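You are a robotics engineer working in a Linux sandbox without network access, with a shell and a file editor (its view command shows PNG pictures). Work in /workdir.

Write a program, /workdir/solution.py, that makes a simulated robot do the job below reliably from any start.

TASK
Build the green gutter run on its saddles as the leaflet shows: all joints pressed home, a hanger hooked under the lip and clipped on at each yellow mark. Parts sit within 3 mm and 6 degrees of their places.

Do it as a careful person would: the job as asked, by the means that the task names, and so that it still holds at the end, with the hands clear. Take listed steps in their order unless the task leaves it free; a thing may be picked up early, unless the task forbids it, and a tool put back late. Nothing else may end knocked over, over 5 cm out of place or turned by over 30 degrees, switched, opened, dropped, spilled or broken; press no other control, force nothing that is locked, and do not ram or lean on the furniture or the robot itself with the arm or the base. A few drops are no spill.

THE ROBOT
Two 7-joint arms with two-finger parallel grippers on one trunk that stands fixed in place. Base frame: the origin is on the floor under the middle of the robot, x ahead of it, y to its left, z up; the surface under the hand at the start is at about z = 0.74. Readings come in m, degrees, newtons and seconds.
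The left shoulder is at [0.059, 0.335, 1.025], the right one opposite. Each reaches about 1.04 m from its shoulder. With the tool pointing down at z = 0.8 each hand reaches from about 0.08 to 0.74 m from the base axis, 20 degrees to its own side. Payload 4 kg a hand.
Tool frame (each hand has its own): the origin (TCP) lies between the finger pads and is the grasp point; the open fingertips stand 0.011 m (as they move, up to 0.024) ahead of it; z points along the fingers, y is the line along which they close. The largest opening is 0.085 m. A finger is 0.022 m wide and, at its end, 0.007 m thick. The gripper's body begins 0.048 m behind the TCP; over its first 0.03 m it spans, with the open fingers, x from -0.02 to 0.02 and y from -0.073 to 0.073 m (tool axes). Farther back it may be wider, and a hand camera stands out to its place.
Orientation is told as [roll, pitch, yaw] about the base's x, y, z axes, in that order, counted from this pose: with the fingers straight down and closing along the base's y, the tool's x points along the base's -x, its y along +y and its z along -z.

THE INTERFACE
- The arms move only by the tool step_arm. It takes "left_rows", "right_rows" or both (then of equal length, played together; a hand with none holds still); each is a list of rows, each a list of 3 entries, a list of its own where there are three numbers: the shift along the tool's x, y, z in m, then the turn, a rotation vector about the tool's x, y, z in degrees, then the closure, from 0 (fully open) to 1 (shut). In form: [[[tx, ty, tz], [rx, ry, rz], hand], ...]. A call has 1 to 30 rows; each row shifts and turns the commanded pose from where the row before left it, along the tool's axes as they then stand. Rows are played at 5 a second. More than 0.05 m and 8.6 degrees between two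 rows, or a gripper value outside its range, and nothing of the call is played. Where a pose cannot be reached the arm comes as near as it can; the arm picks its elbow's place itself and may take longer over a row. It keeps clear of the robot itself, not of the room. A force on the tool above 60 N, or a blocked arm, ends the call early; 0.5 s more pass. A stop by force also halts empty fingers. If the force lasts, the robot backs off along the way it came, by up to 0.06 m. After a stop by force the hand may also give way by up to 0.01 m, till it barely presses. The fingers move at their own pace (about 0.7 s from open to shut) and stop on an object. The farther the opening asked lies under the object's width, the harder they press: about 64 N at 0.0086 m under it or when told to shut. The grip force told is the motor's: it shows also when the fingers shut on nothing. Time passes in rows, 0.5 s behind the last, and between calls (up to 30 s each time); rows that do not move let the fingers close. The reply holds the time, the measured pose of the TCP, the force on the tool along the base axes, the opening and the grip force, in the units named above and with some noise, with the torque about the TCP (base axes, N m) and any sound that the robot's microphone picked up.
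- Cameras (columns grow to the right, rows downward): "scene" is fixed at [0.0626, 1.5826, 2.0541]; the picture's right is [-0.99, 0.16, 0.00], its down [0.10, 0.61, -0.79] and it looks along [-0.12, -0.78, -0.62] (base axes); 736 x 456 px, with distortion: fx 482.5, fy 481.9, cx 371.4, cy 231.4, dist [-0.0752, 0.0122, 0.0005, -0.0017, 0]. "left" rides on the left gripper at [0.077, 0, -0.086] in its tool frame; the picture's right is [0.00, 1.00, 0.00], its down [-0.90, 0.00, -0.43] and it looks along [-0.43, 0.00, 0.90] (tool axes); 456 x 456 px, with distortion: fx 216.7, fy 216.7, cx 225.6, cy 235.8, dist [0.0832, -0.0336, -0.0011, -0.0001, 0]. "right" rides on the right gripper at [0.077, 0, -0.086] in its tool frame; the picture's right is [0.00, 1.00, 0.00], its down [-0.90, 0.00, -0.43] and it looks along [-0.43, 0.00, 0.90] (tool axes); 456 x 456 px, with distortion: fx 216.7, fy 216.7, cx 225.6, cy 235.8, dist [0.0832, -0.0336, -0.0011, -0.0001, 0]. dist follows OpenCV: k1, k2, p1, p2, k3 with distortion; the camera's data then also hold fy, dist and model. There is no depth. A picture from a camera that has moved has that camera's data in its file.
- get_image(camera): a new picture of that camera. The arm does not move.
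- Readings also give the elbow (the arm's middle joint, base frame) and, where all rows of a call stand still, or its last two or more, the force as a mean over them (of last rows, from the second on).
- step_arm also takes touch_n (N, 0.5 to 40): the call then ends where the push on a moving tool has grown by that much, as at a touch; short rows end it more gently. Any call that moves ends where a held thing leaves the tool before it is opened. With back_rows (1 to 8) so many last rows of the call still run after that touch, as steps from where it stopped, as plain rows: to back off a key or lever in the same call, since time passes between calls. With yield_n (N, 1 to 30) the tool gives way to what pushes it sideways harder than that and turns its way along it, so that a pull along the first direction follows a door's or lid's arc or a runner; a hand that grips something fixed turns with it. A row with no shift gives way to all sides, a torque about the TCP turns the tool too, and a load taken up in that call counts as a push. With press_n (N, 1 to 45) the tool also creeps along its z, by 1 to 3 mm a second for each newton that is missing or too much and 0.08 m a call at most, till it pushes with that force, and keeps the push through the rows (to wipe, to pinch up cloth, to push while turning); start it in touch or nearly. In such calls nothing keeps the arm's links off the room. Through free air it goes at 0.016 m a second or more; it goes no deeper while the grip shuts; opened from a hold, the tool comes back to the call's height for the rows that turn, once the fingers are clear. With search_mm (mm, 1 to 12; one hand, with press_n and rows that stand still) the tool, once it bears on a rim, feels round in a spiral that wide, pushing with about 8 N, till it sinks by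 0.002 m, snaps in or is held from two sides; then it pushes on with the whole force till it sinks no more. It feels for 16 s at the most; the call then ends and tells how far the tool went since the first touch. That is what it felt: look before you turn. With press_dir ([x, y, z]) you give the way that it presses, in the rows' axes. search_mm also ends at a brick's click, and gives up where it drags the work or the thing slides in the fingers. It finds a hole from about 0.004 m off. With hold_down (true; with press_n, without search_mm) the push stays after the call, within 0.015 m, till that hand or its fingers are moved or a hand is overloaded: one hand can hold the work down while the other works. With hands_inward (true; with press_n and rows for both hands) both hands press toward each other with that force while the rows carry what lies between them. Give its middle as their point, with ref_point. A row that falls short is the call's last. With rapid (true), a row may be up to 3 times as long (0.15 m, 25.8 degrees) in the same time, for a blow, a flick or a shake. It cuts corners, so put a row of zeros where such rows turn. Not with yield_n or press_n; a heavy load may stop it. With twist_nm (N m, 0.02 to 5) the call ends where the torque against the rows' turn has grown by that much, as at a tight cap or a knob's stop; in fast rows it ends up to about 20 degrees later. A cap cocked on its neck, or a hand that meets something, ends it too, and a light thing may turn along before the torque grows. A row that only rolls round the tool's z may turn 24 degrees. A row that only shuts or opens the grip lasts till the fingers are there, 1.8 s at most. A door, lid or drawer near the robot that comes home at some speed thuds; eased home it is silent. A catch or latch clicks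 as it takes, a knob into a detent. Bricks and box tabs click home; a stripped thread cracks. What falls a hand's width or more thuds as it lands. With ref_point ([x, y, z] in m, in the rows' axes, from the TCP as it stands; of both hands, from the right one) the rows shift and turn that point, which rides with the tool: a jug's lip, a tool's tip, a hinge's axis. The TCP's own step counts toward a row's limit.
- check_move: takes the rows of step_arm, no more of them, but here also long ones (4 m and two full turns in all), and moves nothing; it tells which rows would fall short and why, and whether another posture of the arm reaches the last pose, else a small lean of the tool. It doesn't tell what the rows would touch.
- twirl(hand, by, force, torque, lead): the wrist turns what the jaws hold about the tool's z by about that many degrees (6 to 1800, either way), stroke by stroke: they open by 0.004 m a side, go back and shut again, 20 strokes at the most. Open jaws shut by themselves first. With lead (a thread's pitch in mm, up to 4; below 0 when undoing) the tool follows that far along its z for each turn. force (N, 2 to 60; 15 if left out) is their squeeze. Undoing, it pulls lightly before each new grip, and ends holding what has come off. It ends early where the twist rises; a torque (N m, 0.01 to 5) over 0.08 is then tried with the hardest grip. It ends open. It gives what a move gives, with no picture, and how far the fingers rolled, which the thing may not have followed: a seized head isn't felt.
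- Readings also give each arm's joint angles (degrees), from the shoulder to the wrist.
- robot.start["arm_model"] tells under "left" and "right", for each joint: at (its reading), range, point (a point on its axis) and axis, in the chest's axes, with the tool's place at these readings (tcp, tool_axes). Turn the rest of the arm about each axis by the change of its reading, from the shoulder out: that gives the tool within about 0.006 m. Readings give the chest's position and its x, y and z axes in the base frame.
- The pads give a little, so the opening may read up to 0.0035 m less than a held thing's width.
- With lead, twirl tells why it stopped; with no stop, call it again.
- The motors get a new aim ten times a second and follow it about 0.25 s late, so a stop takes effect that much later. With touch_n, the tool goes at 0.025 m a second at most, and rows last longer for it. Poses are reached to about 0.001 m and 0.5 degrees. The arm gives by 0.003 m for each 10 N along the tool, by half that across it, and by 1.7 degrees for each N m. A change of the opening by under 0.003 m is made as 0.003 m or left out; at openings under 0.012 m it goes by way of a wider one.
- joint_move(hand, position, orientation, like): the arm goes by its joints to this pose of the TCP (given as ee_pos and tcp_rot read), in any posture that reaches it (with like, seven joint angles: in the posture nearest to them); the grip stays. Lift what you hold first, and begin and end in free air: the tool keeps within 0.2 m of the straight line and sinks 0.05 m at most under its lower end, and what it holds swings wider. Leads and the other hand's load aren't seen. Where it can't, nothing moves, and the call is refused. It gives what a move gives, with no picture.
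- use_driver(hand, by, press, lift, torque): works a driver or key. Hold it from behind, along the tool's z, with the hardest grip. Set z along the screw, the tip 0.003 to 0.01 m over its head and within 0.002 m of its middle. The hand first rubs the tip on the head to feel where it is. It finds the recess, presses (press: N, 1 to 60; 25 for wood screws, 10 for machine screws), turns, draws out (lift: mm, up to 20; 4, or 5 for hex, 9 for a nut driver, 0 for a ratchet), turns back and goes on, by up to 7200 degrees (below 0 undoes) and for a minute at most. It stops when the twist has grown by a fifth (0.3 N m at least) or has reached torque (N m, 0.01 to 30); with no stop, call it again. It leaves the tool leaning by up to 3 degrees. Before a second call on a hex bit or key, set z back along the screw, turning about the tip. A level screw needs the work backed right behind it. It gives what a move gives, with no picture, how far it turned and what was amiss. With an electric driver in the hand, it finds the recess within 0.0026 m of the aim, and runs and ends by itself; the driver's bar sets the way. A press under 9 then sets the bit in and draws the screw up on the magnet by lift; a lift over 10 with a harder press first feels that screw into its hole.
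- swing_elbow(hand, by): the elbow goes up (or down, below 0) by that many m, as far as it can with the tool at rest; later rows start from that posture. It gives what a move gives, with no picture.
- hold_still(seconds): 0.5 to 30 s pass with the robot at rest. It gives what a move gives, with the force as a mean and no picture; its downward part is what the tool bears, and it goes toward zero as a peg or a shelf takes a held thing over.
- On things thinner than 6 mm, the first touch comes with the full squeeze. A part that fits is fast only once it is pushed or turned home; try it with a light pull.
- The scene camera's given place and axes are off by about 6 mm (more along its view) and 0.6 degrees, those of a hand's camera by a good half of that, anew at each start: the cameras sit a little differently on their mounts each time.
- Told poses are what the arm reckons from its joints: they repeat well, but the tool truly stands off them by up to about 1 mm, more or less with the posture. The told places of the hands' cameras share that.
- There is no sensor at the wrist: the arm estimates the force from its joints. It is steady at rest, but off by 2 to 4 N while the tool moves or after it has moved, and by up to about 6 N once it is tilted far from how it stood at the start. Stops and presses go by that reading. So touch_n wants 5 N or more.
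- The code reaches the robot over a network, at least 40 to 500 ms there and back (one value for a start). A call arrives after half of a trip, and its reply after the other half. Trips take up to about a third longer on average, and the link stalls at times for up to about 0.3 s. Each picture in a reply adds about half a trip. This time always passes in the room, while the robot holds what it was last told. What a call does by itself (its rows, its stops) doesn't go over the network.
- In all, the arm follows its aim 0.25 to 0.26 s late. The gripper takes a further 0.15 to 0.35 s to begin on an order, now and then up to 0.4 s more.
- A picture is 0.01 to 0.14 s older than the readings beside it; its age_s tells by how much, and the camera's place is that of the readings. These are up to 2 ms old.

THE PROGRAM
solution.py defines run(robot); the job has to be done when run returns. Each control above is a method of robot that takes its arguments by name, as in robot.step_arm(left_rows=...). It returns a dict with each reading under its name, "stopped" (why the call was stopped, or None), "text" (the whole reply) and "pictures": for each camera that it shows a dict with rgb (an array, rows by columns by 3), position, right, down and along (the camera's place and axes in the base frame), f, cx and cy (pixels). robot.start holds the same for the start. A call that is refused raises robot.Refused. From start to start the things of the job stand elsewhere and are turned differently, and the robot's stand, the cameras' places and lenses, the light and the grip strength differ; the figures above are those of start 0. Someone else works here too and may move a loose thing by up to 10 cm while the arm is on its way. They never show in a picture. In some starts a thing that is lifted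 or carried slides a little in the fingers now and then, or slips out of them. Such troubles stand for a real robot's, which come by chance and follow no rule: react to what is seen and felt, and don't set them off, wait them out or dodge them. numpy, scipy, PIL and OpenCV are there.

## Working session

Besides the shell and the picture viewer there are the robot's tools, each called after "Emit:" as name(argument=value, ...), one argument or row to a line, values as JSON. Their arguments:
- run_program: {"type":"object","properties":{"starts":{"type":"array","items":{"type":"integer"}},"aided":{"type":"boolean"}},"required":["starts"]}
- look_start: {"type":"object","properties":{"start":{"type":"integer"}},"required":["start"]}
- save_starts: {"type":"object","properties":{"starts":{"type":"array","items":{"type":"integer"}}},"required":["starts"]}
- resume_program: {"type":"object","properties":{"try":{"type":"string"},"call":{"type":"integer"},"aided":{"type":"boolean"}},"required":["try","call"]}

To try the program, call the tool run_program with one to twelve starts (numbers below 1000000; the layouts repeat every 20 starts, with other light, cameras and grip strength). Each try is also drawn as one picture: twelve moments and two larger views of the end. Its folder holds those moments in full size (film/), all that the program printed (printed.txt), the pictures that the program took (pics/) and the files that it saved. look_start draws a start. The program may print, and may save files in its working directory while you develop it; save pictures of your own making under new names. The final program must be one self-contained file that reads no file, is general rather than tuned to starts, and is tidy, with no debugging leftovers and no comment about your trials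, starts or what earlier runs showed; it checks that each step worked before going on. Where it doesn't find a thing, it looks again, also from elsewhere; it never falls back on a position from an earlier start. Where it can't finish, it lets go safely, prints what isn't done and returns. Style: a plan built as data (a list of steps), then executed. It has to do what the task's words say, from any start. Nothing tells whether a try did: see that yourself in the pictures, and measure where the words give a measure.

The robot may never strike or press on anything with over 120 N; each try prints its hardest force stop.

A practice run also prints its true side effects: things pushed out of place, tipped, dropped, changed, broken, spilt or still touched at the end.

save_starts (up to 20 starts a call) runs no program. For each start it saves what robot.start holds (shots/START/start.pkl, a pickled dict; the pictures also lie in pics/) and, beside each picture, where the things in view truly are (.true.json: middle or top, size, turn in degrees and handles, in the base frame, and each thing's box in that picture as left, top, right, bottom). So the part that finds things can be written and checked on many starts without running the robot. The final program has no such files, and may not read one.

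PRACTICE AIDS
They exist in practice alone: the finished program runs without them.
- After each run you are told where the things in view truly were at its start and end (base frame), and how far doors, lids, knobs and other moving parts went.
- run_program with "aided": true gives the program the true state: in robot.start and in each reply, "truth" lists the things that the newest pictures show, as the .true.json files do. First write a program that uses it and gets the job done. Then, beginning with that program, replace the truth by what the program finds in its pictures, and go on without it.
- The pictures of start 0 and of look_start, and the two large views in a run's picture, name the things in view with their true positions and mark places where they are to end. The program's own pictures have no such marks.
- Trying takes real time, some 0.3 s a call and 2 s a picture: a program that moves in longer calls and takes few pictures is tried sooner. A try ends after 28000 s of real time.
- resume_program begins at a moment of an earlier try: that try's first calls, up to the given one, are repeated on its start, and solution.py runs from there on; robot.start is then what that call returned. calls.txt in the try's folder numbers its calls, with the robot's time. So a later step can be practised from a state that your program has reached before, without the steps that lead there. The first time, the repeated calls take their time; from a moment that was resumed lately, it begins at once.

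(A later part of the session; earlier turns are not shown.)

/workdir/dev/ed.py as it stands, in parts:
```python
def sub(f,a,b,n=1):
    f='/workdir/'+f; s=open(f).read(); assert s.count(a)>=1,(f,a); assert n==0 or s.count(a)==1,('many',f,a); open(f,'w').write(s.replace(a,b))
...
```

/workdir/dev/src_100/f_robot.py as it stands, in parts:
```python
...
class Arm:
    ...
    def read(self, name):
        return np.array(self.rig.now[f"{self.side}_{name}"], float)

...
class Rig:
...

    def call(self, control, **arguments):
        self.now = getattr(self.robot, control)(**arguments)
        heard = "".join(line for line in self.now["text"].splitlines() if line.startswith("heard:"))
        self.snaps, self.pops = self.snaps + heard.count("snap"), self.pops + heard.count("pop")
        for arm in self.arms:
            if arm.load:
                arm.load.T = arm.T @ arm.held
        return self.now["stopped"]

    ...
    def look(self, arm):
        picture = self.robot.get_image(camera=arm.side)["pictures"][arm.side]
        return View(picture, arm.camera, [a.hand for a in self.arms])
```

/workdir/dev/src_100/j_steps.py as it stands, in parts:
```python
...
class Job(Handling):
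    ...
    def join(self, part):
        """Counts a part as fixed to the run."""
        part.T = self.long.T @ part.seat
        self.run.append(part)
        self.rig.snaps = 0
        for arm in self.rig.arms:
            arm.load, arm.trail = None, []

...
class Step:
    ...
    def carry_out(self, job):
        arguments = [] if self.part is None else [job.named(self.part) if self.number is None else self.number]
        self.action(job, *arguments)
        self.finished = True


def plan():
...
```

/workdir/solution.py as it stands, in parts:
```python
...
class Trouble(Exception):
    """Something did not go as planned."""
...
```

```bash
cd /workdir && python3 - <<'E'
exec(open('dev/ed.py').read())
sub('src/f_robot.py','''    def call(self, control, **arguments):
        self.now = getattr(self.robot, control)(**arguments)
        heard = "".join(line for line in self.now["text"].splitlines() if line.startswith("heard:"))
        self.snaps, self.pops = self.snaps + heard.count("snap"), self.pops + heard.count("pop")
''','''    def ask(self, control, **arguments):
        """The robot's reply to a call. What it has heard meanwhile is counted."""
        reply = getattr(self.robot, control)(**arguments)
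        heard = "".join(line for line in reply["text"].splitlines() if line.startswith("heard:"))
        self.snaps, self.pops = self.snaps + heard.count("snap"), self.pops + heard.count("pop")
        return reply

    def call(self, control, **arguments):
        """Makes a move; returns why it was stopped."""
        self.now = self.ask(control, **arguments)
''')
sub('src/f_robot.py','''self.robot.get_image(camera=arm.side)["pictures"]''','''self.ask("get_image", camera=arm.side)["pictures"]''')
sub('src/j_steps.py','''        self.action(job, *arguments)
''','''        self.action(job, *arguments)
        if job.rig.pops:
            raise Trouble("a joint has come apart")
''')
E
./build.sh final && grep -c DEV solution.py; awk 'length>120' solution.py | wc -l; python3 -m pyflakes solution.py 2>&1 | head; cat src/b_shapes.py src/c_camera.py
```

```text
0
0
python3.13: No module named pyflakes

# ---------------------------------------------------------------- shapes

WOOD, GREEN, GREY, METAL, WIRE, WHITE, BLACK, YELLOW, HAND, ELSE = range(10)


def skin(rows, front, back=None):
    """The flat four-sided faces between rows of points, with the stuff seen from either side."""
    r = np.asarray(rows, float)
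    faces = np.stack([r[:-1, :-1], r[:-1, 1:], r[1:, 1:], r[1:, :-1]], axis=2).reshape(-1, 4, 3)
    return faces, np.tile([front, front if back is None else back], (len(faces), 1))


def section(outline, y):
    return [(x, y, z) for x, z in outline]


def sheet(outline, y0, y1, front, back=None):
    return skin([section(outline, y0), section(outline, y1)], front, back)


def block(outline, y0, y1, stuff):
    """A solid with this outline in x and z."""
    ring = [*outline, outline[0]]
    hub = [np.mean(outline, axis=0)] * len(ring)
    return skin([section(hub, y0), section(ring, y0), section(ring, y1), section(hub, y1)], stuff)


def box(x0, x1, y0, y1, z0, z1, stuff):
    return block([(x0, z0), (x1, z0), (x1, z1), (x0, z1)], y0, y1, stuff)


def lathe(outline, stuff, sides=24):
    """A round thing with this outline in radius and z."""
    a = np.linspace(0, 2 * np.pi, sides + 1)
    return skin([np.c_[r * np.cos(a), r * np.sin(a), np.full(sides + 1, z)] for r, z in outline], stuff)


def moved(T, piece):
    return apply(T, piece[0]), piece[1]


class Shape:
    """Faces, with points along their edges (for pictures) and all over them (for clearances)."""

    def __init__(self, *pieces, spacing=4.0, is_round=False):
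        self.is_round, self.is_cage = is_round, pieces[0][1][0, 0] == WIRE
        self.faces, self.stuff = (np.concatenate(column) for column in zip(*pieces))
        self.normals = unit(np.cross(self.faces[:, 2] - self.faces[:, 0], self.faces[:, 3] - self.faces[:, 1]))
        edges, cloud, owner = {}, [], []
        for k, face in enumerate(self.faces):
            for side in range(4):
                ends = np.round(face[[side, (side + 1) % 4]], 2) + 0.0
                edges.setdefault(frozenset(map(tuple, ends)), []).append((k, side))
            sides = np.linalg.norm(face - np.roll(face, -1, axis=0), axis=1)
            u, v = (g.reshape(-1, 1) for g in np.meshgrid(
                *(np.linspace(0, 1, int(max(sides[i], sides[i + 2]) / spacing) + 2) for i in (0, 1))))
            cloud.append((face[0] * (1 - u) + face[1] * u) * (1 - v) + (face[3] * (1 - u) + face[2] * u) * v)
            owner += [k] * len(u)
        cloud = np.concatenate(cloud)
        _, kept = np.unique(np.round(cloud / (0.6 * spacing)), axis=0, return_index=True)
        self.cloud, self.cloud_face = cloud[kept], np.array(owner)[kept]
        marks = []
        for ends, users in edges.items():
            (k, side), (other, _) = users[0], users[-1]
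            flush = len(users) > 1 and abs(self.normals[k] @ self.normals[other]) > 0.9999
            if len(ends) == 2 and not (flush and set(self.stuff[k]) == set(self.stuff[other])):
                n = int(np.ceil(np.linalg.norm(np.subtract(*ends)) / spacing))
                marks += [(k, side, (i + 0.5) / n) for i in range(n)]
        k, side, share = np.array(marks).T
        a, b = (self.faces[k.astype(int), (side.astype(int) + i) % 4] for i in (0, 1))
        self.edge, self.tangent = a + share[:, None] * (b - a), unit(b - a)
        self.middle = (self.cloud.min(axis=0) + self.cloud.max(axis=0)) / 2

    def gap(self, A, B):
        """How far the shape's farthest point moves from one pose to the other. A round shape's spin doesn't count."""
        points = self.cloud[::7] * (0, 0, 1) if self.is_round else self.cloud[::7]
        return np.linalg.norm(apply(A, points) - apply(B, points), axis=1).max()


GUTTER = [(64.5, 89.5), (62.5, 83), (62.5, 0.5), (-19, 0), (-20, 12), (-30.5, 16.5), (-35.5, 23.5), (-40.5, 35),
          (-45.5, 51), (-49.5, 60), (-55, 65.5), (-61.5, 68.5), (-63, 80.5), (-54, 87), (-53, 80.5)]
SLEEVE = [(66, 89.5), (66, -3.5), (-23, -3.5), (-23, 10), (-35, 15), (-52, 60), (-65.5, 65.5), (-65, 87.5)]
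FLARE = [(67.2, 90), (67.2, -4.2), (-24.3, -4.2), (-24.3, 9), (-36, 14.7), (-54, 59), (-67, 65), (-67, 89.8)]
STRAP = [(-57.2, 22.1), (-62.3, 15.4), (-58.3, 5.4), (0.9, -0.6), (13.4, 27.9), (24.8, 26.3), (39, 21.7), (45.7, 1.9),
         (52.9, 1.3), (58.1, 4.3), (58.9, 29.6), (62.7, 29.9), (61.7, 19), (63.7, 15.2)]
TUBE = [(21, 0), (22.8, 0), (23.9, 31), (29.3, 31), (29.3, 33), (22.5, 33), (21, 0)]
CAGE = [(0, 0), (18.1, 0.5), (20.1, 18), (26.5, 22.6), (27.3, 55.7), (7.3, 75.5), (0, 75.5)]
RINGS = [(26.3, 56), (20, 19.5), (26.8, 39), (18, 0.5)]  # the cage's, by radius and height, the plainest first
LONG, SHORT, JOINER = 160.2, 95.0, 30.1  # half their lengths
HOLE, HOLE_RADIUS = (21.7, 20.0), 24.5
BOARD_X, BOARD_Y, BOARD_TOP = (-249.5, 108.5), (-549.7, 349.3), -36.0  # in the long gutter's frame


def gutter_shape(half, hole=None):
    pieces = [sheet(GUTTER[:3], -half, half, GREEN, GREY), sheet(GUTTER[3:], -half, half, GREEN, GREY)]
    if hole is None:
        return Shape(*pieces, sheet(GUTTER[2:4], -half, half, GREEN, GREY))
    (back, _), (front, _) = GUTTER[2:4]
    a = np.linspace(0, np.pi, 17)
    xs, ys = hole[0] + HOLE_RADIUS * np.cos(a), HOLE_RADIUS * np.sin(a)
    line = [(x, 0) for x in (back, *xs, front)]
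    rims = [[(x, hole[1] + sign * y, 0) for (x, _), y in zip(line, (0, *ys, 0))] for sign in (-1, 1)]
    return Shape(*pieces, skin([section(line, -half), rims[0]], GREEN, GREY),
                 skin([rims[1], section(line, half)], GREEN, GREY))


def joiner_shape():
    rows = [section(FLARE, -JOINER), section(SLEEVE, -25.3), section(SLEEVE, 25.3), section(FLARE, JOINER)]
    return Shape(skin(rows, GREEN))


def cap_shape(inward):
    """Its plate lies at y = 0."""
    ring = [*SLEEVE, SLEEVE[0]]
    return Shape(skin([section([(0, 70)] * len(ring), 0), section(ring, 0)], GREEN),
                 skin([section(SLEEVE, 0), section(SLEEVE, 9.7 * inward), section(FLARE, 14 * inward)], GREEN))


def hanger_shape():
    bolt = lathe([(0, -2.75), (3.4, -2.75), (3.4, 2.75), (1.9, 2.75), (1.9, 85), (0, 85)], BLACK, 8)
    return Shape(sheet(STRAP, -11.2, 11.2, METAL), moved(at(-28.7, 0, 35.7) @ turn("y", 107.4), bolt), spacing=3)


def outlet_shape():
    return Shape(lathe(TUBE, WHITE), is_round=True)


def strainer_shape():
    return Shape(lathe(CAGE, WIRE), is_round=True)


def cage_wires():
    """Both ends of short pieces of the strainer's wires, and which of them belong to its rings."""
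    radii, heights = np.transpose(CAGE[1:-1])

    def point(angle, radius, z):
        return radius * np.cos(angle), radius * np.sin(angle), z

    rings = [[point(a + step / r, r, z) for step in (0, 1)] for r, z in RINGS for a in np.arange(32) * np.pi / 16]
    bars = [[point(a + z, np.interp(z + step, heights, radii), z + step) for step in (0, 1)]
            for z in range(4, 72, 6) for a in np.arange(12) * np.pi / 6]
    return np.swapaxes(rings + bars, 0, 1), np.arange(len(rings + bars)) < len(rings)


def board_shape():
    """The board with its saddles and the caps' slots, in the frame of a long gutter that lies in its place."""
    pieces = [box(*BOARD_X, *BOARD_Y, BOARD_TOP - 12, BOARD_TOP, WOOD)]
    for y in (105, -105, -253, -317):
        pieces += [box(-33, 77, y - 15, y + 15, BOARD_TOP, 0, WOOD), box(-33, -23.5, y - 15, y + 15, 0, 9, WOOD),
                   box(67.5, 77, y - 15, y + 15, 0, 9, WOOD)]
    for y in (280.5, 255.5, -452.5, -477.5):
        pieces.append(box(-27, 73, y - 4, y + 4, BOARD_TOP, -20, WOOD))
    return Shape(*pieces)


def fingertip(width):
    """How far the fingertips stand ahead of the TCP."""
    return np.sqrt(57 ** 2 - (width / 2 - 5.1) ** 2) - 32.3


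@cache
def hand_shape(width):
    """The gripper at this opening, in its tool frame. Outlines are given in y and the distance behind the TCP."""
    y, h = width / 2, -fingertip(width)
    elbow = vec(56, 56) + vec(17, 19) * width / 85
    links = [([(y, h), (y + 7, h), (y + 12, h + 38), (y, h + 38)], 11),
             ([(y + 1, h + 38), (y + 13, h + 37), (y + 31, h + 48), elbow, elbow + (-4, 12), (30, 92),
               (y + 4, h + 50)], 14),
             ([(y + 2, h + 44), (y + 12, h + 42), (y + 15, h + 50), (19, 80), (7, 78)], 19.5)]
    pieces = [moved(turn("z", side) @ turn("x", 180), block(outline, -half, half, HAND))
              for outline, half in links for side in (90, -90)]
    return Shape(*pieces, box(-12, 12, -22, 22, -60, -48, HAND), box(-20, 20, -33, 33, -80, -56, HAND),
                 box(-30, 30, -37, 37, -100, -78, HAND), lathe([(0, -98), (39, -98), (45, -160), (48, -310)], HAND, 12),
                 box(-55, -30, -16, 16, -120, -82, HAND), box(35, 100, -22, 22, -120, -92, HAND), spacing=5)

# ---------------------------------------------------------------- pictures

TONES = np.array([[1 / 3, 1, -0.5], [1 / 3, 0, 1], [1 / 3, -1, -0.5]], np.float32)  # light, warm, green


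def sample(image, uv):
    """The image's values at these pixel positions."""
    flat = uv.reshape(-1, 2).astype(np.float32)
    grid = np.resize(flat, (len(flat) // 1000 + 1, 1000, 2))
    values = cv2.remap(image, grid, None, cv2.INTER_LINEAR, borderMode=cv2.BORDER_REPLICATE)
    return values.reshape(-1, *image.shape[2:])[:len(flat)].reshape(uv.shape[:-1] + image.shape[2:])


class Camera:
    """What has been learnt of a hand's camera: its error on the mount, and how it shows the board's wood."""

    def __init__(self):
        self.error = np.zeros(6)
        self.wood = None


class View:
    """One picture, with the things that were close to the lens when it was taken."""

    def __init__(self, picture, camera, near=()):
        self.camera, self.near = camera, list(near)
        self.rgb = np.asarray(picture["rgb"], np.float32)
        axes = Rot.from_matrix(np.column_stack([picture[name] for name in ("right", "down", "along")]))
        self.told = pose(1000 * np.array(picture["position"]), axes.as_matrix())
        self.lens = np.array([[picture["f"], 0, picture["cx"]],
                              [0, picture.get("fy", picture["f"]), picture["cy"]], [0, 0, 1]], float)
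        self.dist = np.array(picture.get("dist", np.zeros(5)), float)
        self.raw_tones = np.log(cv2.GaussianBlur(self.rgb, (0, 0), 0.6) + 6) @ TONES
        self.blue = np.log(cv2.GaussianBlur(self.rgb[..., 2], (0, 0), 0.6) + 6)  # wood is dark in it, wire light
        lines = cv2.morphologyEx(self.blue, cv2.MORPH_TOPHAT, np.ones((5, 5)))
        self.mesh = cv2.medianBlur(cv2.GaussianBlur(lines, (0, 0), 1.5), 5)  # how full of thin light lines it is
        if camera.wood is None:
            camera.wood = self.wood_tone()

    @property
    def T(self):
        return self.told @ screw(self.camera.error)

    @property
    def tones(self):
        return self.raw_tones - self.camera.wood.astype(np.float32)

    def wood_tone(self):
        """How the board's wood looks: the common tone nearest to what the tone of the black fingers foretells."""
        uv = np.stack(np.meshgrid(*(np.arange(0.0, size, 8) for size in self.rgb.shape[1::-1])), -1).reshape(-1, 2)
        fingers = cast(self.T[:3, 3], 100 * self.rays(uv), self.near)[0] == HAND
        tone = np.median(sample(self.raw_tones, uv[fingers]), axis=0) + (1.17, 0.51, 0.08)
        tones = self.raw_tones[self.raw_tones[..., 0] > tone[0] - 0.7]
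        for reach in (0.15, 0.1, 0.1):
            like = tones[np.hypot(tones[:, 1] - tone[1], 3 * (tones[:, 2] - tone[2])) < reach]
            tone = np.median(like, axis=0) if len(like) > 500 else tone
        return tone

    def pixels(self, points):
        seen = apply(inv(self.T), points)
        x, y = np.moveaxis(seen[..., :2] / np.maximum(seen[..., 2:], 1e-3), -1, 0)
        k1, k2, p1, p2, k3 = self.dist
        r2 = np.minimum(x * x + y * y, 2.6)
        gain = 1 + r2 * (k1 + r2 * (k2 + r2 * k3))
        u = x * gain + 2 * p1 * x * y + p2 * (r2 + 2 * x * x)
        v = y * gain + 2 * p2 * x * y + p1 * (r2 + 2 * y * y)
        return np.stack([u, v], -1) * self.lens.diagonal()[:2] + self.lens[:2, 2]

    def rays(self, uv):
        flat = cv2.undistortPointsIter(uv.reshape(-1, 1, 2).astype(float), self.lens, self.dist,
                                       None, None, (3, 20, 1e-6)).reshape(-1, 2)
        return np.c_[flat, np.ones(len(flat))] @ self.T[:3, :3].T

    def on_level(self, uv, z):
        eye, rays = self.T[:3, 3], self.rays(uv)
        return eye + rays * (z - eye[2]) / rays[:, 2:]

    def shows(self, uv, margin=0):
        return np.all((uv >= margin) & (uv <= vec(*self.rgb.shape[1::-1]) - 1 - margin), axis=-1)


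def grain_map(view, grid):
    """The wood's grain as seen on a level grid of points, and where it is seen well."""
    uv = view.pixels(grid)
    tones = sample(view.tones, uv)
    smooth = cv2.GaussianBlur(tones, (0, 0), 1.2)
    steep = unit(view.T[:3, 3] - grid)[..., 2] > 0.6
    wood = view.shows(uv, 2) & steep & (np.hypot(smooth[..., 1], 2 * smooth[..., 2]) < 0.2) & (smooth[..., 0] > -0.7)
    return smooth[..., 0] - cv2.GaussianBlur(tones[..., 0], (0, 0), 3.5), wood.astype(np.uint8)


def best_shift(patch, area):
    """Where the patch lies in the area, from its middle, and a weight that tells in which directions that is sure."""
    fit = cv2.matchTemplate(area, patch, cv2.TM_CCOEFF_NORMED).astype(float)
    i, j = np.unravel_index(fit.argmax(), fit.shape)
    if fit[i, j] < 0.7 or min(i, j) == 0 or max(i, j) == len(fit) - 1:
        return None
    q = fit[i - 1:i + 2, j - 1:j + 2]
    mixed = (q[2, 2] + q[0, 0] - q[2, 0] - q[0, 2]) / 4
    bend = -np.array([[q[2, 1] + q[0, 1] - 2 * q[1, 1], mixed], [mixed, q[1, 2] + q[1, 0] - 2 * q[1, 1]]])
    if np.linalg.eigvalsh(bend)[0] < 1e-3:
        return None
    slope = vec(q[2, 1] - q[0, 1], q[1, 2] - q[1, 0]) / 2
    return vec(i, j) - len(fit) // 2 + np.linalg.solve(bend, slope), np.linalg.cholesky(bend / np.trace(bend)).T


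def calibrate(camera, views, grid, level):
    """Finds the camera's error on its mount by making the board's grain agree between views.

    Returns the height of the board's top."""
    half = 12
    for reach in (9, 3, 2):
        grid[..., 2] = level
        maps, wide = [grain_map(view, grid) for view in views], half + reach
        clear = [cv2.erode(wood, np.ones((2 * half + 9,) * 2), borderValue=0) for _, wood in maps]
        pairs = []
        for a in range(len(views)):
            for b in range(a):
                for i, j in 10 * np.argwhere((clear[a] & clear[b])[wide:-wide:10, wide:-wide:10]) + wide:
                    found = best_shift(maps[a][0][i - half:i + half + 1, j - half:j + half + 1],
                                       maps[b][0][i - wide:i + wide + 1, j - wide:j + wide + 1])
                    if found:
                        moved = grid[i, j] + found[0] @ (grid[[1, 0], [0, 1]] - grid[0, 0])
                        pairs.append(((a, b), (views[a].pixels(grid[i, j]), views[b].pixels(moved)), found[1]))
        if len(pairs) < 40:
            raise Trouble("the board's grain is not seen well enough to calibrate a camera")
        owner, uv, weight = (np.array(column) for column in zip(*pairs))
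        axes = unit(grid[[1, 0], [0, 1]] - grid[0, 0])

        def misfit(x):
            camera.error, places = x[:6], np.zeros((len(pairs), 2, 3))
            for k in np.unique(owner):
                places[owner == k] = views[k].on_level(uv[owner == k], x[6])
            gaps = (places[:, 0] - places[:, 1]) @ axes.T
            return np.r_[np.einsum("nij,nj->ni", weight, gaps).ravel(), x[:3] * 0.03, x[3:6] * 15]

        x = least_squares(misfit, np.r_[camera.error, level], loss="cauchy", f_scale=reach / 8, x_scale="jac").x
        camera.error, level = x[:6], x[6]
    return level
```

```bash
cd /workdir && cat src/d_fit.py src/e_search.py
```

```text
# ---------------------------------------------------------------- fitting shapes to pictures

# Usual tone of each stuff next to the board's wood (light, warm, green), and its spread.
TONE = np.array([(-0.1, 0, 0), (-0.75, -0.5, 0.21), (-0.48, -0.5, -0.08), (0.25, -0.46, -0.06), (-0.1, -0.33, -0.05),
                 (0.2, -0.42, -0.06), (-1.1, -0.42, -0.06), (0, -0.15, 0.08), (-1.15, -0.46, -0.07),
                 (-0.15, -0.43, -0.06)])
SPREAD = np.array([(0.3, 0.06, 0.015), (0.4, 0.2, 0.05), (0.25, 0.07, 0.015), (0.3, 0.07, 0.015), (0.3, 0.1, 0.02),
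                   (0.35, 0.06, 0.015), (0.35, 0.1, 0.03), (0.3, 0.1, 0.03), (0.25, 0.08, 0.02), (1.0, 0.1, 0.03)])


class Thing:
    def __init__(self, name, shape, T=None):
        self.name, self.shape, self.T = name, shape, T

    @property
    def middle(self):
        return apply(self.T, self.shape.middle)


def cast(eye, rays, things):
    """The stuff that each ray meets first, at which multiple of its length, and the number of that thing."""
    rays = rays.astype(np.float32)
    stuff, depth, owner = np.full(len(rays), ELSE), np.full(len(rays), np.inf, np.float32), np.full(len(rays), -1)
    for number, thing in enumerate(things):
        shape, back = thing.shape, inv(thing.T)
        corners, local = shape.faces - apply(back, eye), (rays @ back[:3, :3].T).astype(np.float32)
        low, high = (f(corners, axis=(0, 1)) / (local + 1e-9) for f in (np.min, np.max))
        near = np.flatnonzero(np.maximum(low, high).min(axis=1) >= np.minimum(low, high).max(axis=1).clip(0) - 1e-3)
        if not len(near):
            continue
        height = np.einsum("ij,ij->i", corners[:, 0], shape.normals)
        walls = unit(np.cross(corners, np.roll(corners, -1, axis=1))) * np.sign(height)[:, None, None]
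        inside = np.ones((len(near), len(corners)), bool)
        for side in range(4):
            inside &= local[near] @ walls[:, side].T.astype(np.float32) >= -1e-4
        ray, face = np.nonzero(inside & (np.abs(height) > 1e-3))
        ray = near[ray]
        far = height[face] / np.einsum("ij,ij->i", local[ray], shape.normals[face])
        far[shape.stuff[face, 0] == WOOD] *= 1.015  # what lies flat on wood is seen in front of it
        order = np.argsort(-far)
        order = order[(far[order] > 0.05) & (far[order] < depth[ray[order]])]
        ray, face = ray[order], face[order]
        depth[ray], owner[ray], stuff[ray] = far[order], number, shape.stuff[face, (height[face] > 0).astype(int)]
    return stuff, depth, owner


class Outline:
    """The points of a thing's edges that a view should show, with the stuff on either side of each."""

    def __init__(self, view, thing, others):
        self.view = view
        scene, eye = [thing, *others, *view.near], view.T[:3, 3]
        points, tangents = apply(thing.T, thing.shape.edge), thing.shape.tangent @ thing.T[:3, :3].T
        uv = view.pixels(points)
        along = view.pixels(points + 0.5 * tangents) - uv
        kept = np.flatnonzero(view.shows(uv, 5) & (np.linalg.norm(along, axis=1) > 0.08))
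        rays = points[kept] - eye
        aside = unit(np.cross(rays, tangents[kept])) * np.linalg.norm(rays, axis=1)[:, None] / view.lens[0, 0]
        hits = cast(eye, np.r_[rays - 0.1 * aside, rays + 0.1 * aside], scene)
        stuff, depth, owner = (np.reshape(a, (2, -1)) for a in hits)
        a, b = stuff
        sharp = np.linalg.norm((TONE[b] - TONE[a]) / np.hypot(SPREAD[a], SPREAD[b]), axis=1) > 1.3
        good = sharp & (depth.min(axis=0) > 0.99) & (owner == 0).any(axis=0)
        kept, rays, aside, stuff = kept[good], rays[good], aside[good], stuff[:, good]
        wide = cast(eye, np.r_[rays - 2 * aside, rays + 2 * aside], scene)[0].reshape(2, -1)
        good = (wide == stuff).all(axis=0)
        self.index = kept = kept[good]
        self.points, self.stuff = points[kept], stuff[:, good]
        normals = unit(along[kept]) @ np.array([[0, 1], [-1, 0]])
        toward = view.pixels(points[kept] + aside[good]) - uv[kept]
        self.normals = normals * np.sign(np.sum(normals * toward, axis=1))[:, None]

    def match(self, move, reach):
        """Looks across each edge for the step between its two stuffs: where it is, and how clear (0 to 1)."""
        uv = self.view.pixels(apply(move, self.points))
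        steps = np.arange(-2 * reach - 4, 2 * reach + 5) / 2
        a, b = self.stuff
        gap = TONE[b] - TONE[a]
        axis = gap / (SPREAD[a] ** 2 + SPREAD[b] ** 2)
        axis /= np.sum(axis * gap, axis=1)[:, None]
        tones = sample(self.view.tones, uv[:, None] + steps[:, None] * self.normals[:, None])
        level = np.einsum("nsk,nk->ns", tones - TONE[a][:, None], axis).clip(-0.3, 1.3)
        rise = (level[:, 8:] + level[:, 6:-2] - level[:, 2:-6] - level[:, :-8]) / 2
        best = np.argmax(rise * (1 - 0.3 * (steps[4:-4] / reach) ** 2), axis=1)
        clear = rise[np.arange(len(best)), best].clip(0, 1)
        uv = uv + steps[4 + best, None] * self.normals
        colours = sample(self.view.rgb, uv[:, None] + np.linspace(-2, 2, 9)[:, None] * self.normals[:, None])
        change = colours[:, -1] - colours[:, 0]
        share = np.einsum("nsk,nk->ns", colours - colours[:, :1], change) / (np.sum(change ** 2, axis=1)[:, None] + 1)
        finer = 2 - (share.clip(0, 1).sum(axis=1) - 0.5) / 2
        return uv + finer.clip(-1, 1)[:, None] * self.normals, clear


class Rings:
    """The points of a cage's wire rings that a view should show. They serve in place of its outline."""

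    def __init__(self, view, thing, others):
        self.view, eye, a = view, view.T[:3, 3], np.linspace(0, 2 * np.pi, 48, endpoint=False)
        points, ahead = (apply(thing.T, [(r * np.cos(b), r * np.sin(b), z) for r, z in RINGS[:2] for b in a + by])
                         for by in (0, 0.01))

        def seen(places):
            return view.shows(view.pixels(places), 5) & (cast(eye, places - eye, [*others, *view.near])[1] > 0.99)

        kept, inside = seen(points), apply(thing.T, thing.shape.cloud[::3] * (0.8, 0.8, 0.9) + (0, 0, 4))
        self.points = points[kept]
        self.normals = unit(view.pixels(ahead) - view.pixels(points))[kept] @ np.array([[0, 1], [-1, 0]])
        mesh = sample(view.mesh, view.pixels(inside))[seen(inside)]  # rings count only on a mesh
        self.trust = np.clip(np.percentile(mesh, 30) / 0.012 - 0.8, 0, 1) if len(mesh) else 0.0

    def match(self, move, reach):
        """Looks across each ring for a thin light line: where it is, and how clear (0 to 1)."""
        uv, steps = self.view.pixels(apply(move, self.points)), np.arange(-4 * reach - 10, 4 * reach + 11) / 4
        across = uv[:, None] + steps[:, None] * self.normals[:, None]
        along = self.normals[:, None, ::-1] * (1, -1)
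        level = sum(sample(self.view.blue, across + by * along) for by in (-1.5, 0, 1.5)) / 3
        sides = level[:, 20:], level[:, :-20]
        ridge = level[:, 10:-10] - 0.7 * np.maximum(*sides) - 0.3 * np.minimum(*sides)
        best = np.argmax(ridge * (1 - 0.3 * (steps[10:-10] / reach) ** 2), axis=1)
        clear = (ridge[np.arange(len(best)), best] / 0.12).clip(0, 1)
        return uv + steps[10 + best, None] * self.normals, self.trust * clear


def fit(things, views, others, slack, frame=None, reaches=(6, 3, 2), doubt=0):
    """Moves things, as one, until their edges agree with the views; returns the share of edges that then do.

    slack tells how far they may be from where they were thought to be: along and about the frame's axes.
    doubt is a number of edge points that count as disagreeing, so that a few good ones prove nothing."""
    frame = pose(things[0].middle) if frame is None else frame
    slack, x = np.r_[slack[:3], np.radians(slack[3:])], np.zeros(6)
    scene = [*things, *(other for other in others if other not in things)]
    kind = Rings if things[0].shape.is_cage else Outline
    for reach in reaches:
        outlines = [kind(view, thing, [other for other in scene if other is not thing])
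                    for view in views for thing in things]
        outlines, undo = [o for o in outlines if len(o.points)], inv(frame @ screw(x))
        if not outlines:
            return 0.0
        for _ in range(2):
            found = [o.match(frame @ screw(x) @ undo, reach) for o in outlines]
            clear = np.concatenate([c for _, c in found])

            def gaps(six):
                move = frame @ screw(six) @ undo
                return np.concatenate([np.sum((o.view.pixels(apply(move, o.points)) - uv) * o.normals, axis=1)
                                       for o, (uv, _) in zip(outlines, found)])

            gap = gaps(x)
            slope = np.column_stack([(gaps(x + 1e-4 * e) - gap) / 1e-4 for e in np.eye(6)])
            step = np.zeros(6)
            for spread in np.geomspace(reach, reach / 3, 5):
                weight = 0.3 * (clear - 0.2).clip(0) / (1 + ((gap + slope @ step) / spread) ** 2) ** 2
                step = -np.linalg.solve(slope.T * weight @ slope + np.diag(slack ** -2),
                                        slope.T @ (weight * gap) + x / slack ** 2)
            x, gap = x + step, gap + slope @ step
        for thing in things:
            thing.T = frame @ screw(x) @ undo @ thing.T
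    fit.n = len(gap)  # DEV
    across, agree = unit(slope[:, :3]), (clear > 0.4) & (np.abs(gap) < 1.2)
    shares = eigh(across.T * agree @ across + 0.5 * np.eye(3), across.T @ across + (2 + doubt) * np.eye(3),
                  eigvals_only=True)
    return float(shares[:2].mean() ** (0.65 if kind is Rings else 1))  # much of a ring is always lost in the mesh


def best_fit(things, starts, views, others, slack, enough=0.7, **how):
    """Fits from several starting poses and keeps the best."""
    tried = []
    for start in starts:
        for thing, T in zip(things, start):
            thing.T = T
        tried.append((fit(things, views, others, slack, **how), [thing.T for thing in things]))
        if tried[-1][0] > enough:
            break
    best_fit.all = [round(a, 2) for a, _ in tried]  # DEV
    agree, poses = max(tried, key=lambda entry: entry[0])
    for thing, T in zip(things, poses):
        thing.T = T
    return agree


def yellow_marks(gutter, views, others):
    """Where along a gutter the marks on the inside of its back wall are."""
    ys = np.arange(gutter.shape.cloud[:, 1].min() + 5, gutter.shape.cloud[:, 1].max() - 5, 0.5)
    wall = apply(gutter.T, [[(GUTTER[2][0], y, z) for z in (20, 30, 40, 50)] for y in ys])
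    total, count = np.zeros((2, len(ys)))
    for view in views:
        eye, uv = view.T[:3, 3], view.pixels(wall)
        stuff, depth, _ = cast(eye, wall.reshape(-1, 3) - eye, [gutter, *others, *view.near])
        weight = view.shows(uv, 3) & ((stuff == GREY) & (depth > 0.99)).reshape(uv.shape[:2])
        weight = weight * ((unit(wall - eye) @ gutter.T[:3, 0]) > 0.15)
        total += np.sum(weight * sample(view.tones, uv)[..., 1], axis=1)
        count += weight.sum(axis=1)
    warm = total / count.clip(1)
    warm = np.where(count > 1, warm - np.median(warm[count > 1] if count.max() > 1 else 0), 0)
    runs, number = label(warm > 0.12)
    return [float(np.average(ys[runs == k], weights=warm[runs == k] - 0.12)) for k in range(1, number + 1)
            if 5 < np.sum(runs == k) < 24 and warm[runs == k].max() > 0.22]


def edge_field(view):
    """The strength and direction of the edge at each pixel, whichever of its sides is the lighter."""
    image = cv2.GaussianBlur(view.raw_tones * np.float32((1, 1, 2)), (0, 0), 0.8)
    slope = cv2.Sobel(image, -1, 1, 0) / 16 + 1j * cv2.Sobel(image, -1, 0, 1) / 8
    doubled = np.sum(slope ** 2, axis=-1)
    doubled = doubled / (np.abs(doubled) ** 0.75 + 0.03 ** 1.5)
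    return np.float32(np.dstack([doubled.real, doubled.imag]))


class Likeness:
    """How a part looked in the hand when it was gripped. Later pictures show how it has moved in the fingers."""

    def __init__(self, view, part):
        eye, (rows, columns) = view.T[:3, 3], view.rgb.shape[:2]
        rays = 100 * view.rays(np.stack(np.meshgrid(np.arange(columns), np.arange(rows)), -1))
        _, depth, owner = (a.reshape(rows, columns) for a in cast(eye, rays, [part, *view.near]))
        depth = cv2.erode(np.where(owner == 0, depth, 9), np.ones((7, 7)))
        clear = (depth < 9) & (cv2.dilate(np.uint8(owner > 0), np.ones((13, 13))) == 0)
        edges = edge_field(view)[clear]
        kept = np.argsort(-np.linalg.norm(edges, axis=1))[:2500]
        self.points = apply(inv(part.T), eye + rays[clear.ravel()][kept] * depth[clear][kept, None])
        self.edges = edges[kept]

    def follow(self, view, part, tool):
        """Moves the part between the pads to where it matches the view; returns how well it then does."""
        field, points = edge_field(view), apply(inv(tool) @ part.T, self.points)
        fall = unit(-tool[2, [0, 2]])

        def move(x):
            slide = x[0] * fall + x[1] * vec(fall[1], -fall[0])
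            return at(slide[0], 0, slide[1]) @ turn("y", x[2])

        def match(x):
            edges = sample(field, view.pixels(apply(tool @ move(x), points)))
            return np.sum(edges * self.edges) / np.linalg.norm(edges) / np.linalg.norm(self.edges)

        def refined(start):
            return minimize(lambda x: 0.02 * np.hypot(*(x - start)[1:]) - match(x), start, method="Nelder-Mead",
                            options={"initial_simplex": start + 0.7 * np.tri(4, 3, -1), "xatol": 0.05}).x

        slides = (vec(slide, 0, 0) for slide in np.arange(-2, 22, 0.5))
        best = refined(max(slides, key=lambda x: match(x) - 0.006 * x[0]))
        if match(best) < 0.68:  # it may have turned as well
            starts = (vec(-3, -12, -24) + vec(1.5, 1.5, 4) * index for index in np.ndindex(19, 17, 13))
            rivals = map(refined, sorted(starts, key=match)[-8:])
            best = max([best, *rivals], key=lambda x: match(x) + 0.1 * (x is best))
        part.T = tool @ move(best) @ inv(tool) @ part.T
        Likeness.info = best, 0  # DEV
        return match(best)

# ---------------------------------------------------------------- searching

KINDS = ((WIRE,), (GREEN,), (GREY,), (METAL, WIRE, WHITE), (BLACK, HAND))  # stuffs that look alike
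KIND = np.array([next((k for k, kind in enumerate(KINDS) if stuff in kind), -1) for stuff in range(len(TONE))])


def climb(scores, turns, places, reach, rng):
    """Lets each of many poses take the best of some random steps of this reach. Returns them with their scores."""
    parent = np.repeat(np.arange(len(places)), 16)
    steps = rng.normal(size=(len(parent), 6)) * reach
    steps[::16] = 0
    turns, places = Rot.from_rotvec(steps[:, 3:]) * turns[parent], places[parent] + steps[:, :3]
    score = scores(turns, places).reshape(-1, 16)
    best = score.argmax(axis=1) + 16 * np.arange(len(score))
    return turns[best], places[best], score.max(axis=1)


def coarse_rays(view):
    """Unit rays through every third pixel of a view, and the size of their grid."""
    uv = np.stack(np.meshgrid(*(np.arange(1, size, 3) for size in view.rgb.shape[1::-1])), -1)
    return unit(view.rays(uv)), uv.shape[:2]


def fit_wires(cage, views, others):
    """Turns a cage, whose middle is roughly known, any way till its wires run along the lines in the views.

    Returns whether they then do."""
    rng, (ends, is_ring), fields = np.random.default_rng(0), cage_wires(), []
    for view in views:
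        eye, (rays, grid) = view.T[:3, 3], coarse_rays(view)
        far = np.linalg.norm(cage.middle - eye)
        clear = cast(eye, far * rays, [*others, *view.near])[1].reshape(grid) > 0.93
        xx, xy, yy = (cv2.Sobel(cv2.GaussianBlur(view.blue, (0, 0), 0.8), -1, 2 - k, k) / 4 for k in range(3))
        grain = -cv2.GaussianBlur(edge_field(view), (0, 0), 1.3)  # unlike the rings, the bars are too fine to see
        weight = cv2.resize(np.float32(clear), view.blue.shape[::-1])[..., None] * np.float32(far / view.lens[0, 0])
        fields.append(np.dstack([grain, grain + 3 * np.dstack([xx - yy, 2 * xy])]) * weight)

    def scores(turns, places):
        points, total = (ends - cage.shape.middle)[:, None] @ turns.inv().as_matrix() + places[:, None], 0
        for view, field in zip(views, fields):
            start, end = view.pixels(points)
            way, lines = (end - start) @ (1, 1j), sample(field, start)
            lines = np.where(is_ring[:, None], lines[..., 2:], lines[..., :2]) @ (1, -1j)
            total += np.mean((lines * way ** 2).real / (np.abs(way) + 1e-6), axis=1)
        return total

    turns, places = Rot.from_quat(rng.normal(size=(300, 4))), np.tile(cage.middle, (300, 1))
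    for size in (5, 4, 3, 2.5, 2, 2, 1.5, 1, 1, 0.7, 0.5, 0.3):
        turns, places, score = climb(scores, turns, places, size * vec(1, 1, 1, 0.04, 0.04, 0.04), rng)
        fit_wires.all = score, turns, places  # DEV
        best = np.argsort(-score)[:int(0.7 * len(score))]
        turns, places = turns[best], places[best]
    cage.T = pose(places[0], turns[0].as_matrix()) @ at(*-cage.shape.middle)
    return score.max() > 0.03 * len(views)


class Search:
    """A box of cells, each with how much the views agree that it holds each kind of stuff.

    What the known things hide or account for is left out."""

    def __init__(self, views, known, low, high, cell=3.5):
        self.views, self.known, self.low, self.cell = views, list(known), low, cell
        axes = (np.arange(a, b, cell, np.float32) for a, b in zip(low, high))
        cells = np.stack(np.meshgrid(*axes, indexing="ij"), -1)
        total, count = np.zeros((*cells.shape[:3], len(KINDS)), np.float32), np.zeros(cells.shape[:3], np.float32)
        for view in views:
            eye, (rays, grid) = view.T[:3, 3], coarse_rays(view)
            stuff, depth, _ = (a.reshape(grid) for a in cast(eye, 100 * rays, [*known, *view.near]))
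            unlike = np.sum(((view.tones[:, :, None] - TONE) / SPREAD) ** 2, axis=-1)
            odds = (1 + unlike / 5) ** -4 / SPREAD.prod(axis=1)
            like = np.stack([odds[..., kind].sum(axis=-1) / odds.sum(axis=-1) for kind in KINDS], -1)
            like[..., KIND[WIRE]] = (view.mesh / 0.07 - 0.35).clip(0, 1)
            told = cv2.dilate(np.float32(np.dstack([np.isin(stuff, kind) for kind in KINDS])), np.ones((3, 3)))
            like = np.float32(like * (1 - cv2.resize(told, view.blue.shape[::-1])))
            for k, slab in enumerate(cells):
                uv = view.pixels(slab)
                free = sample(100 * depth.clip(0, 20), uv / 3)
                seen = view.shows(uv) & (np.linalg.norm(slab - eye, axis=-1) < 6 + free)
                total[k] += seen[..., None] * sample(like, uv)
                count[k] += seen
        mean = np.ascontiguousarray(np.moveaxis(total, -1, 0) / np.maximum(count, min(len(views), 2)))
        field = [level - 0.8 * cv2.GaussianBlur(level, (0, 0), 15 / cell) for level in mean ** 1.5]
        self.field = np.pad(field, ((0, 0), (1, 1), (1, 1), (1, 1)), constant_values=-0.1)

    def guesses(self, shape, level=None, rest=np.eye(4), count=8):
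        """The likeliest poses of a shape: in this rest on this level, or with no level, turned any way."""
        rng, field, resting = np.random.default_rng(0), self.field, level is not None
        picked = rng.permutation(len(shape.cloud))[:400]
        cloud = np.float32(shape.cloud[picked] - shape.middle)
        normals, kinds = shape.normals[shape.cloud_face[picked]], KIND[shape.stuff[shape.cloud_face[picked]]]

        def scores(turns, places, n=400):
            matrices, places = np.float32(turns.as_matrix()), np.float32((places - self.low) / self.cell + 1.5)
            out = []
            for part in np.array_split(np.arange(len(places)), len(places) // 2000 + 1):
                cells = (matrices[part] @ (cloud[:n].T / self.cell) + places[part, :, None]).astype(int)
                upper = np.where(matrices[part, 2] @ normals[:n].T > 0.2, kinds[:n, 0], kinds[:n, 1])
                index = np.ravel_multi_index((upper, *cells.swapaxes(0, 1)), field.shape, mode="clip")
                out.append(field.take(index).mean(axis=1))
            return np.concatenate(out)

        n = 150000 if resting else 600000
        odds = field[np.bincount(kinds[:, 1]).argmax()].clip(0).ravel().astype(float) ** 2 + 1e-12
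        spots = np.column_stack(np.unravel_index(rng.choice(len(odds), n, p=odds / odds.sum()), field.shape[1:]))
        turns = Rot.from_euler("z", rng.uniform(0, 7, (n, 1))) if resting else Rot.from_quat(rng.normal(size=(n, 4)))
        turns = turns * Rot.from_matrix(rest[:3, :3])
        places = self.low + (spots - 1) * self.cell - turns.apply(cloud[rng.integers(len(cloud), size=n)])
        if resting:
            places[:, 2] = level - apply(rest, shape.cloud - shape.middle)[:, 2].min()
        best = np.argsort(-scores(turns, places, 80))[:300]
        turns, places = turns[best], places[best]
        for size in (10, 7, 5, 4, 3, 2, 1.5, 1):
            reach = size * (vec(1, 1, 0, 0, 0, 0.015) if resting else vec(1, 1, 1, 0.03, 0.03, 0.03))
            turns, places, score = climb(scores, turns, places, reach, rng)
        found = []
        for k in np.argsort(-score):
            for spin in (0, 180):
                guess = pose(places[k], turns[k].as_matrix()) @ inv(rest) @ turn("z", spin) @ rest @ at(*-shape.middle)
                if len(found) < count and all(shape.gap(guess, other) > 15 for other in found):
                    found.append(guess)
        return found

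    def find(self, things, level=None, hunches=()):
        """Puts the first thing, and the others at the same pose, where they agree best with the views."""
        slack, reaches = (vec(12, 12, 12, 30, 30, 30), (15, 12)) if level is None else (vec(6, 6, 0.1, 0.5, 0.5, 8), ())
        guesses = *hunches, *self.guesses(things[0].shape, level)
        starts = [[guess] * len(things) for guess in guesses if guess is not None]
        return best_fit(things, starts, self.views, self.known, slack, reaches=(*reaches, 9, 5, 3, 2), doubt=6)

    def strike_out(self, thing):
        """Takes a thing that has been found out of the search."""
        self.known.append(thing)
        cells = np.unique(((apply(thing.T, thing.shape.cloud) - self.low) / self.cell + 1.5).astype(int), axis=0)
        for step in np.ndindex(5, 5, 5):
            x, y, z = (cells + step - 2).clip(0, np.array(self.field.shape[1:]) - 1).T
            self.field[:, x, y, z] = self.field[:, x, y, z].clip(None, 0)
```

```bash
cd /workdir && cp solution.py dev/final_101.py && rm -rf dev/src_101 && cp -r src dev/src_101
```

```text
(no output)
```

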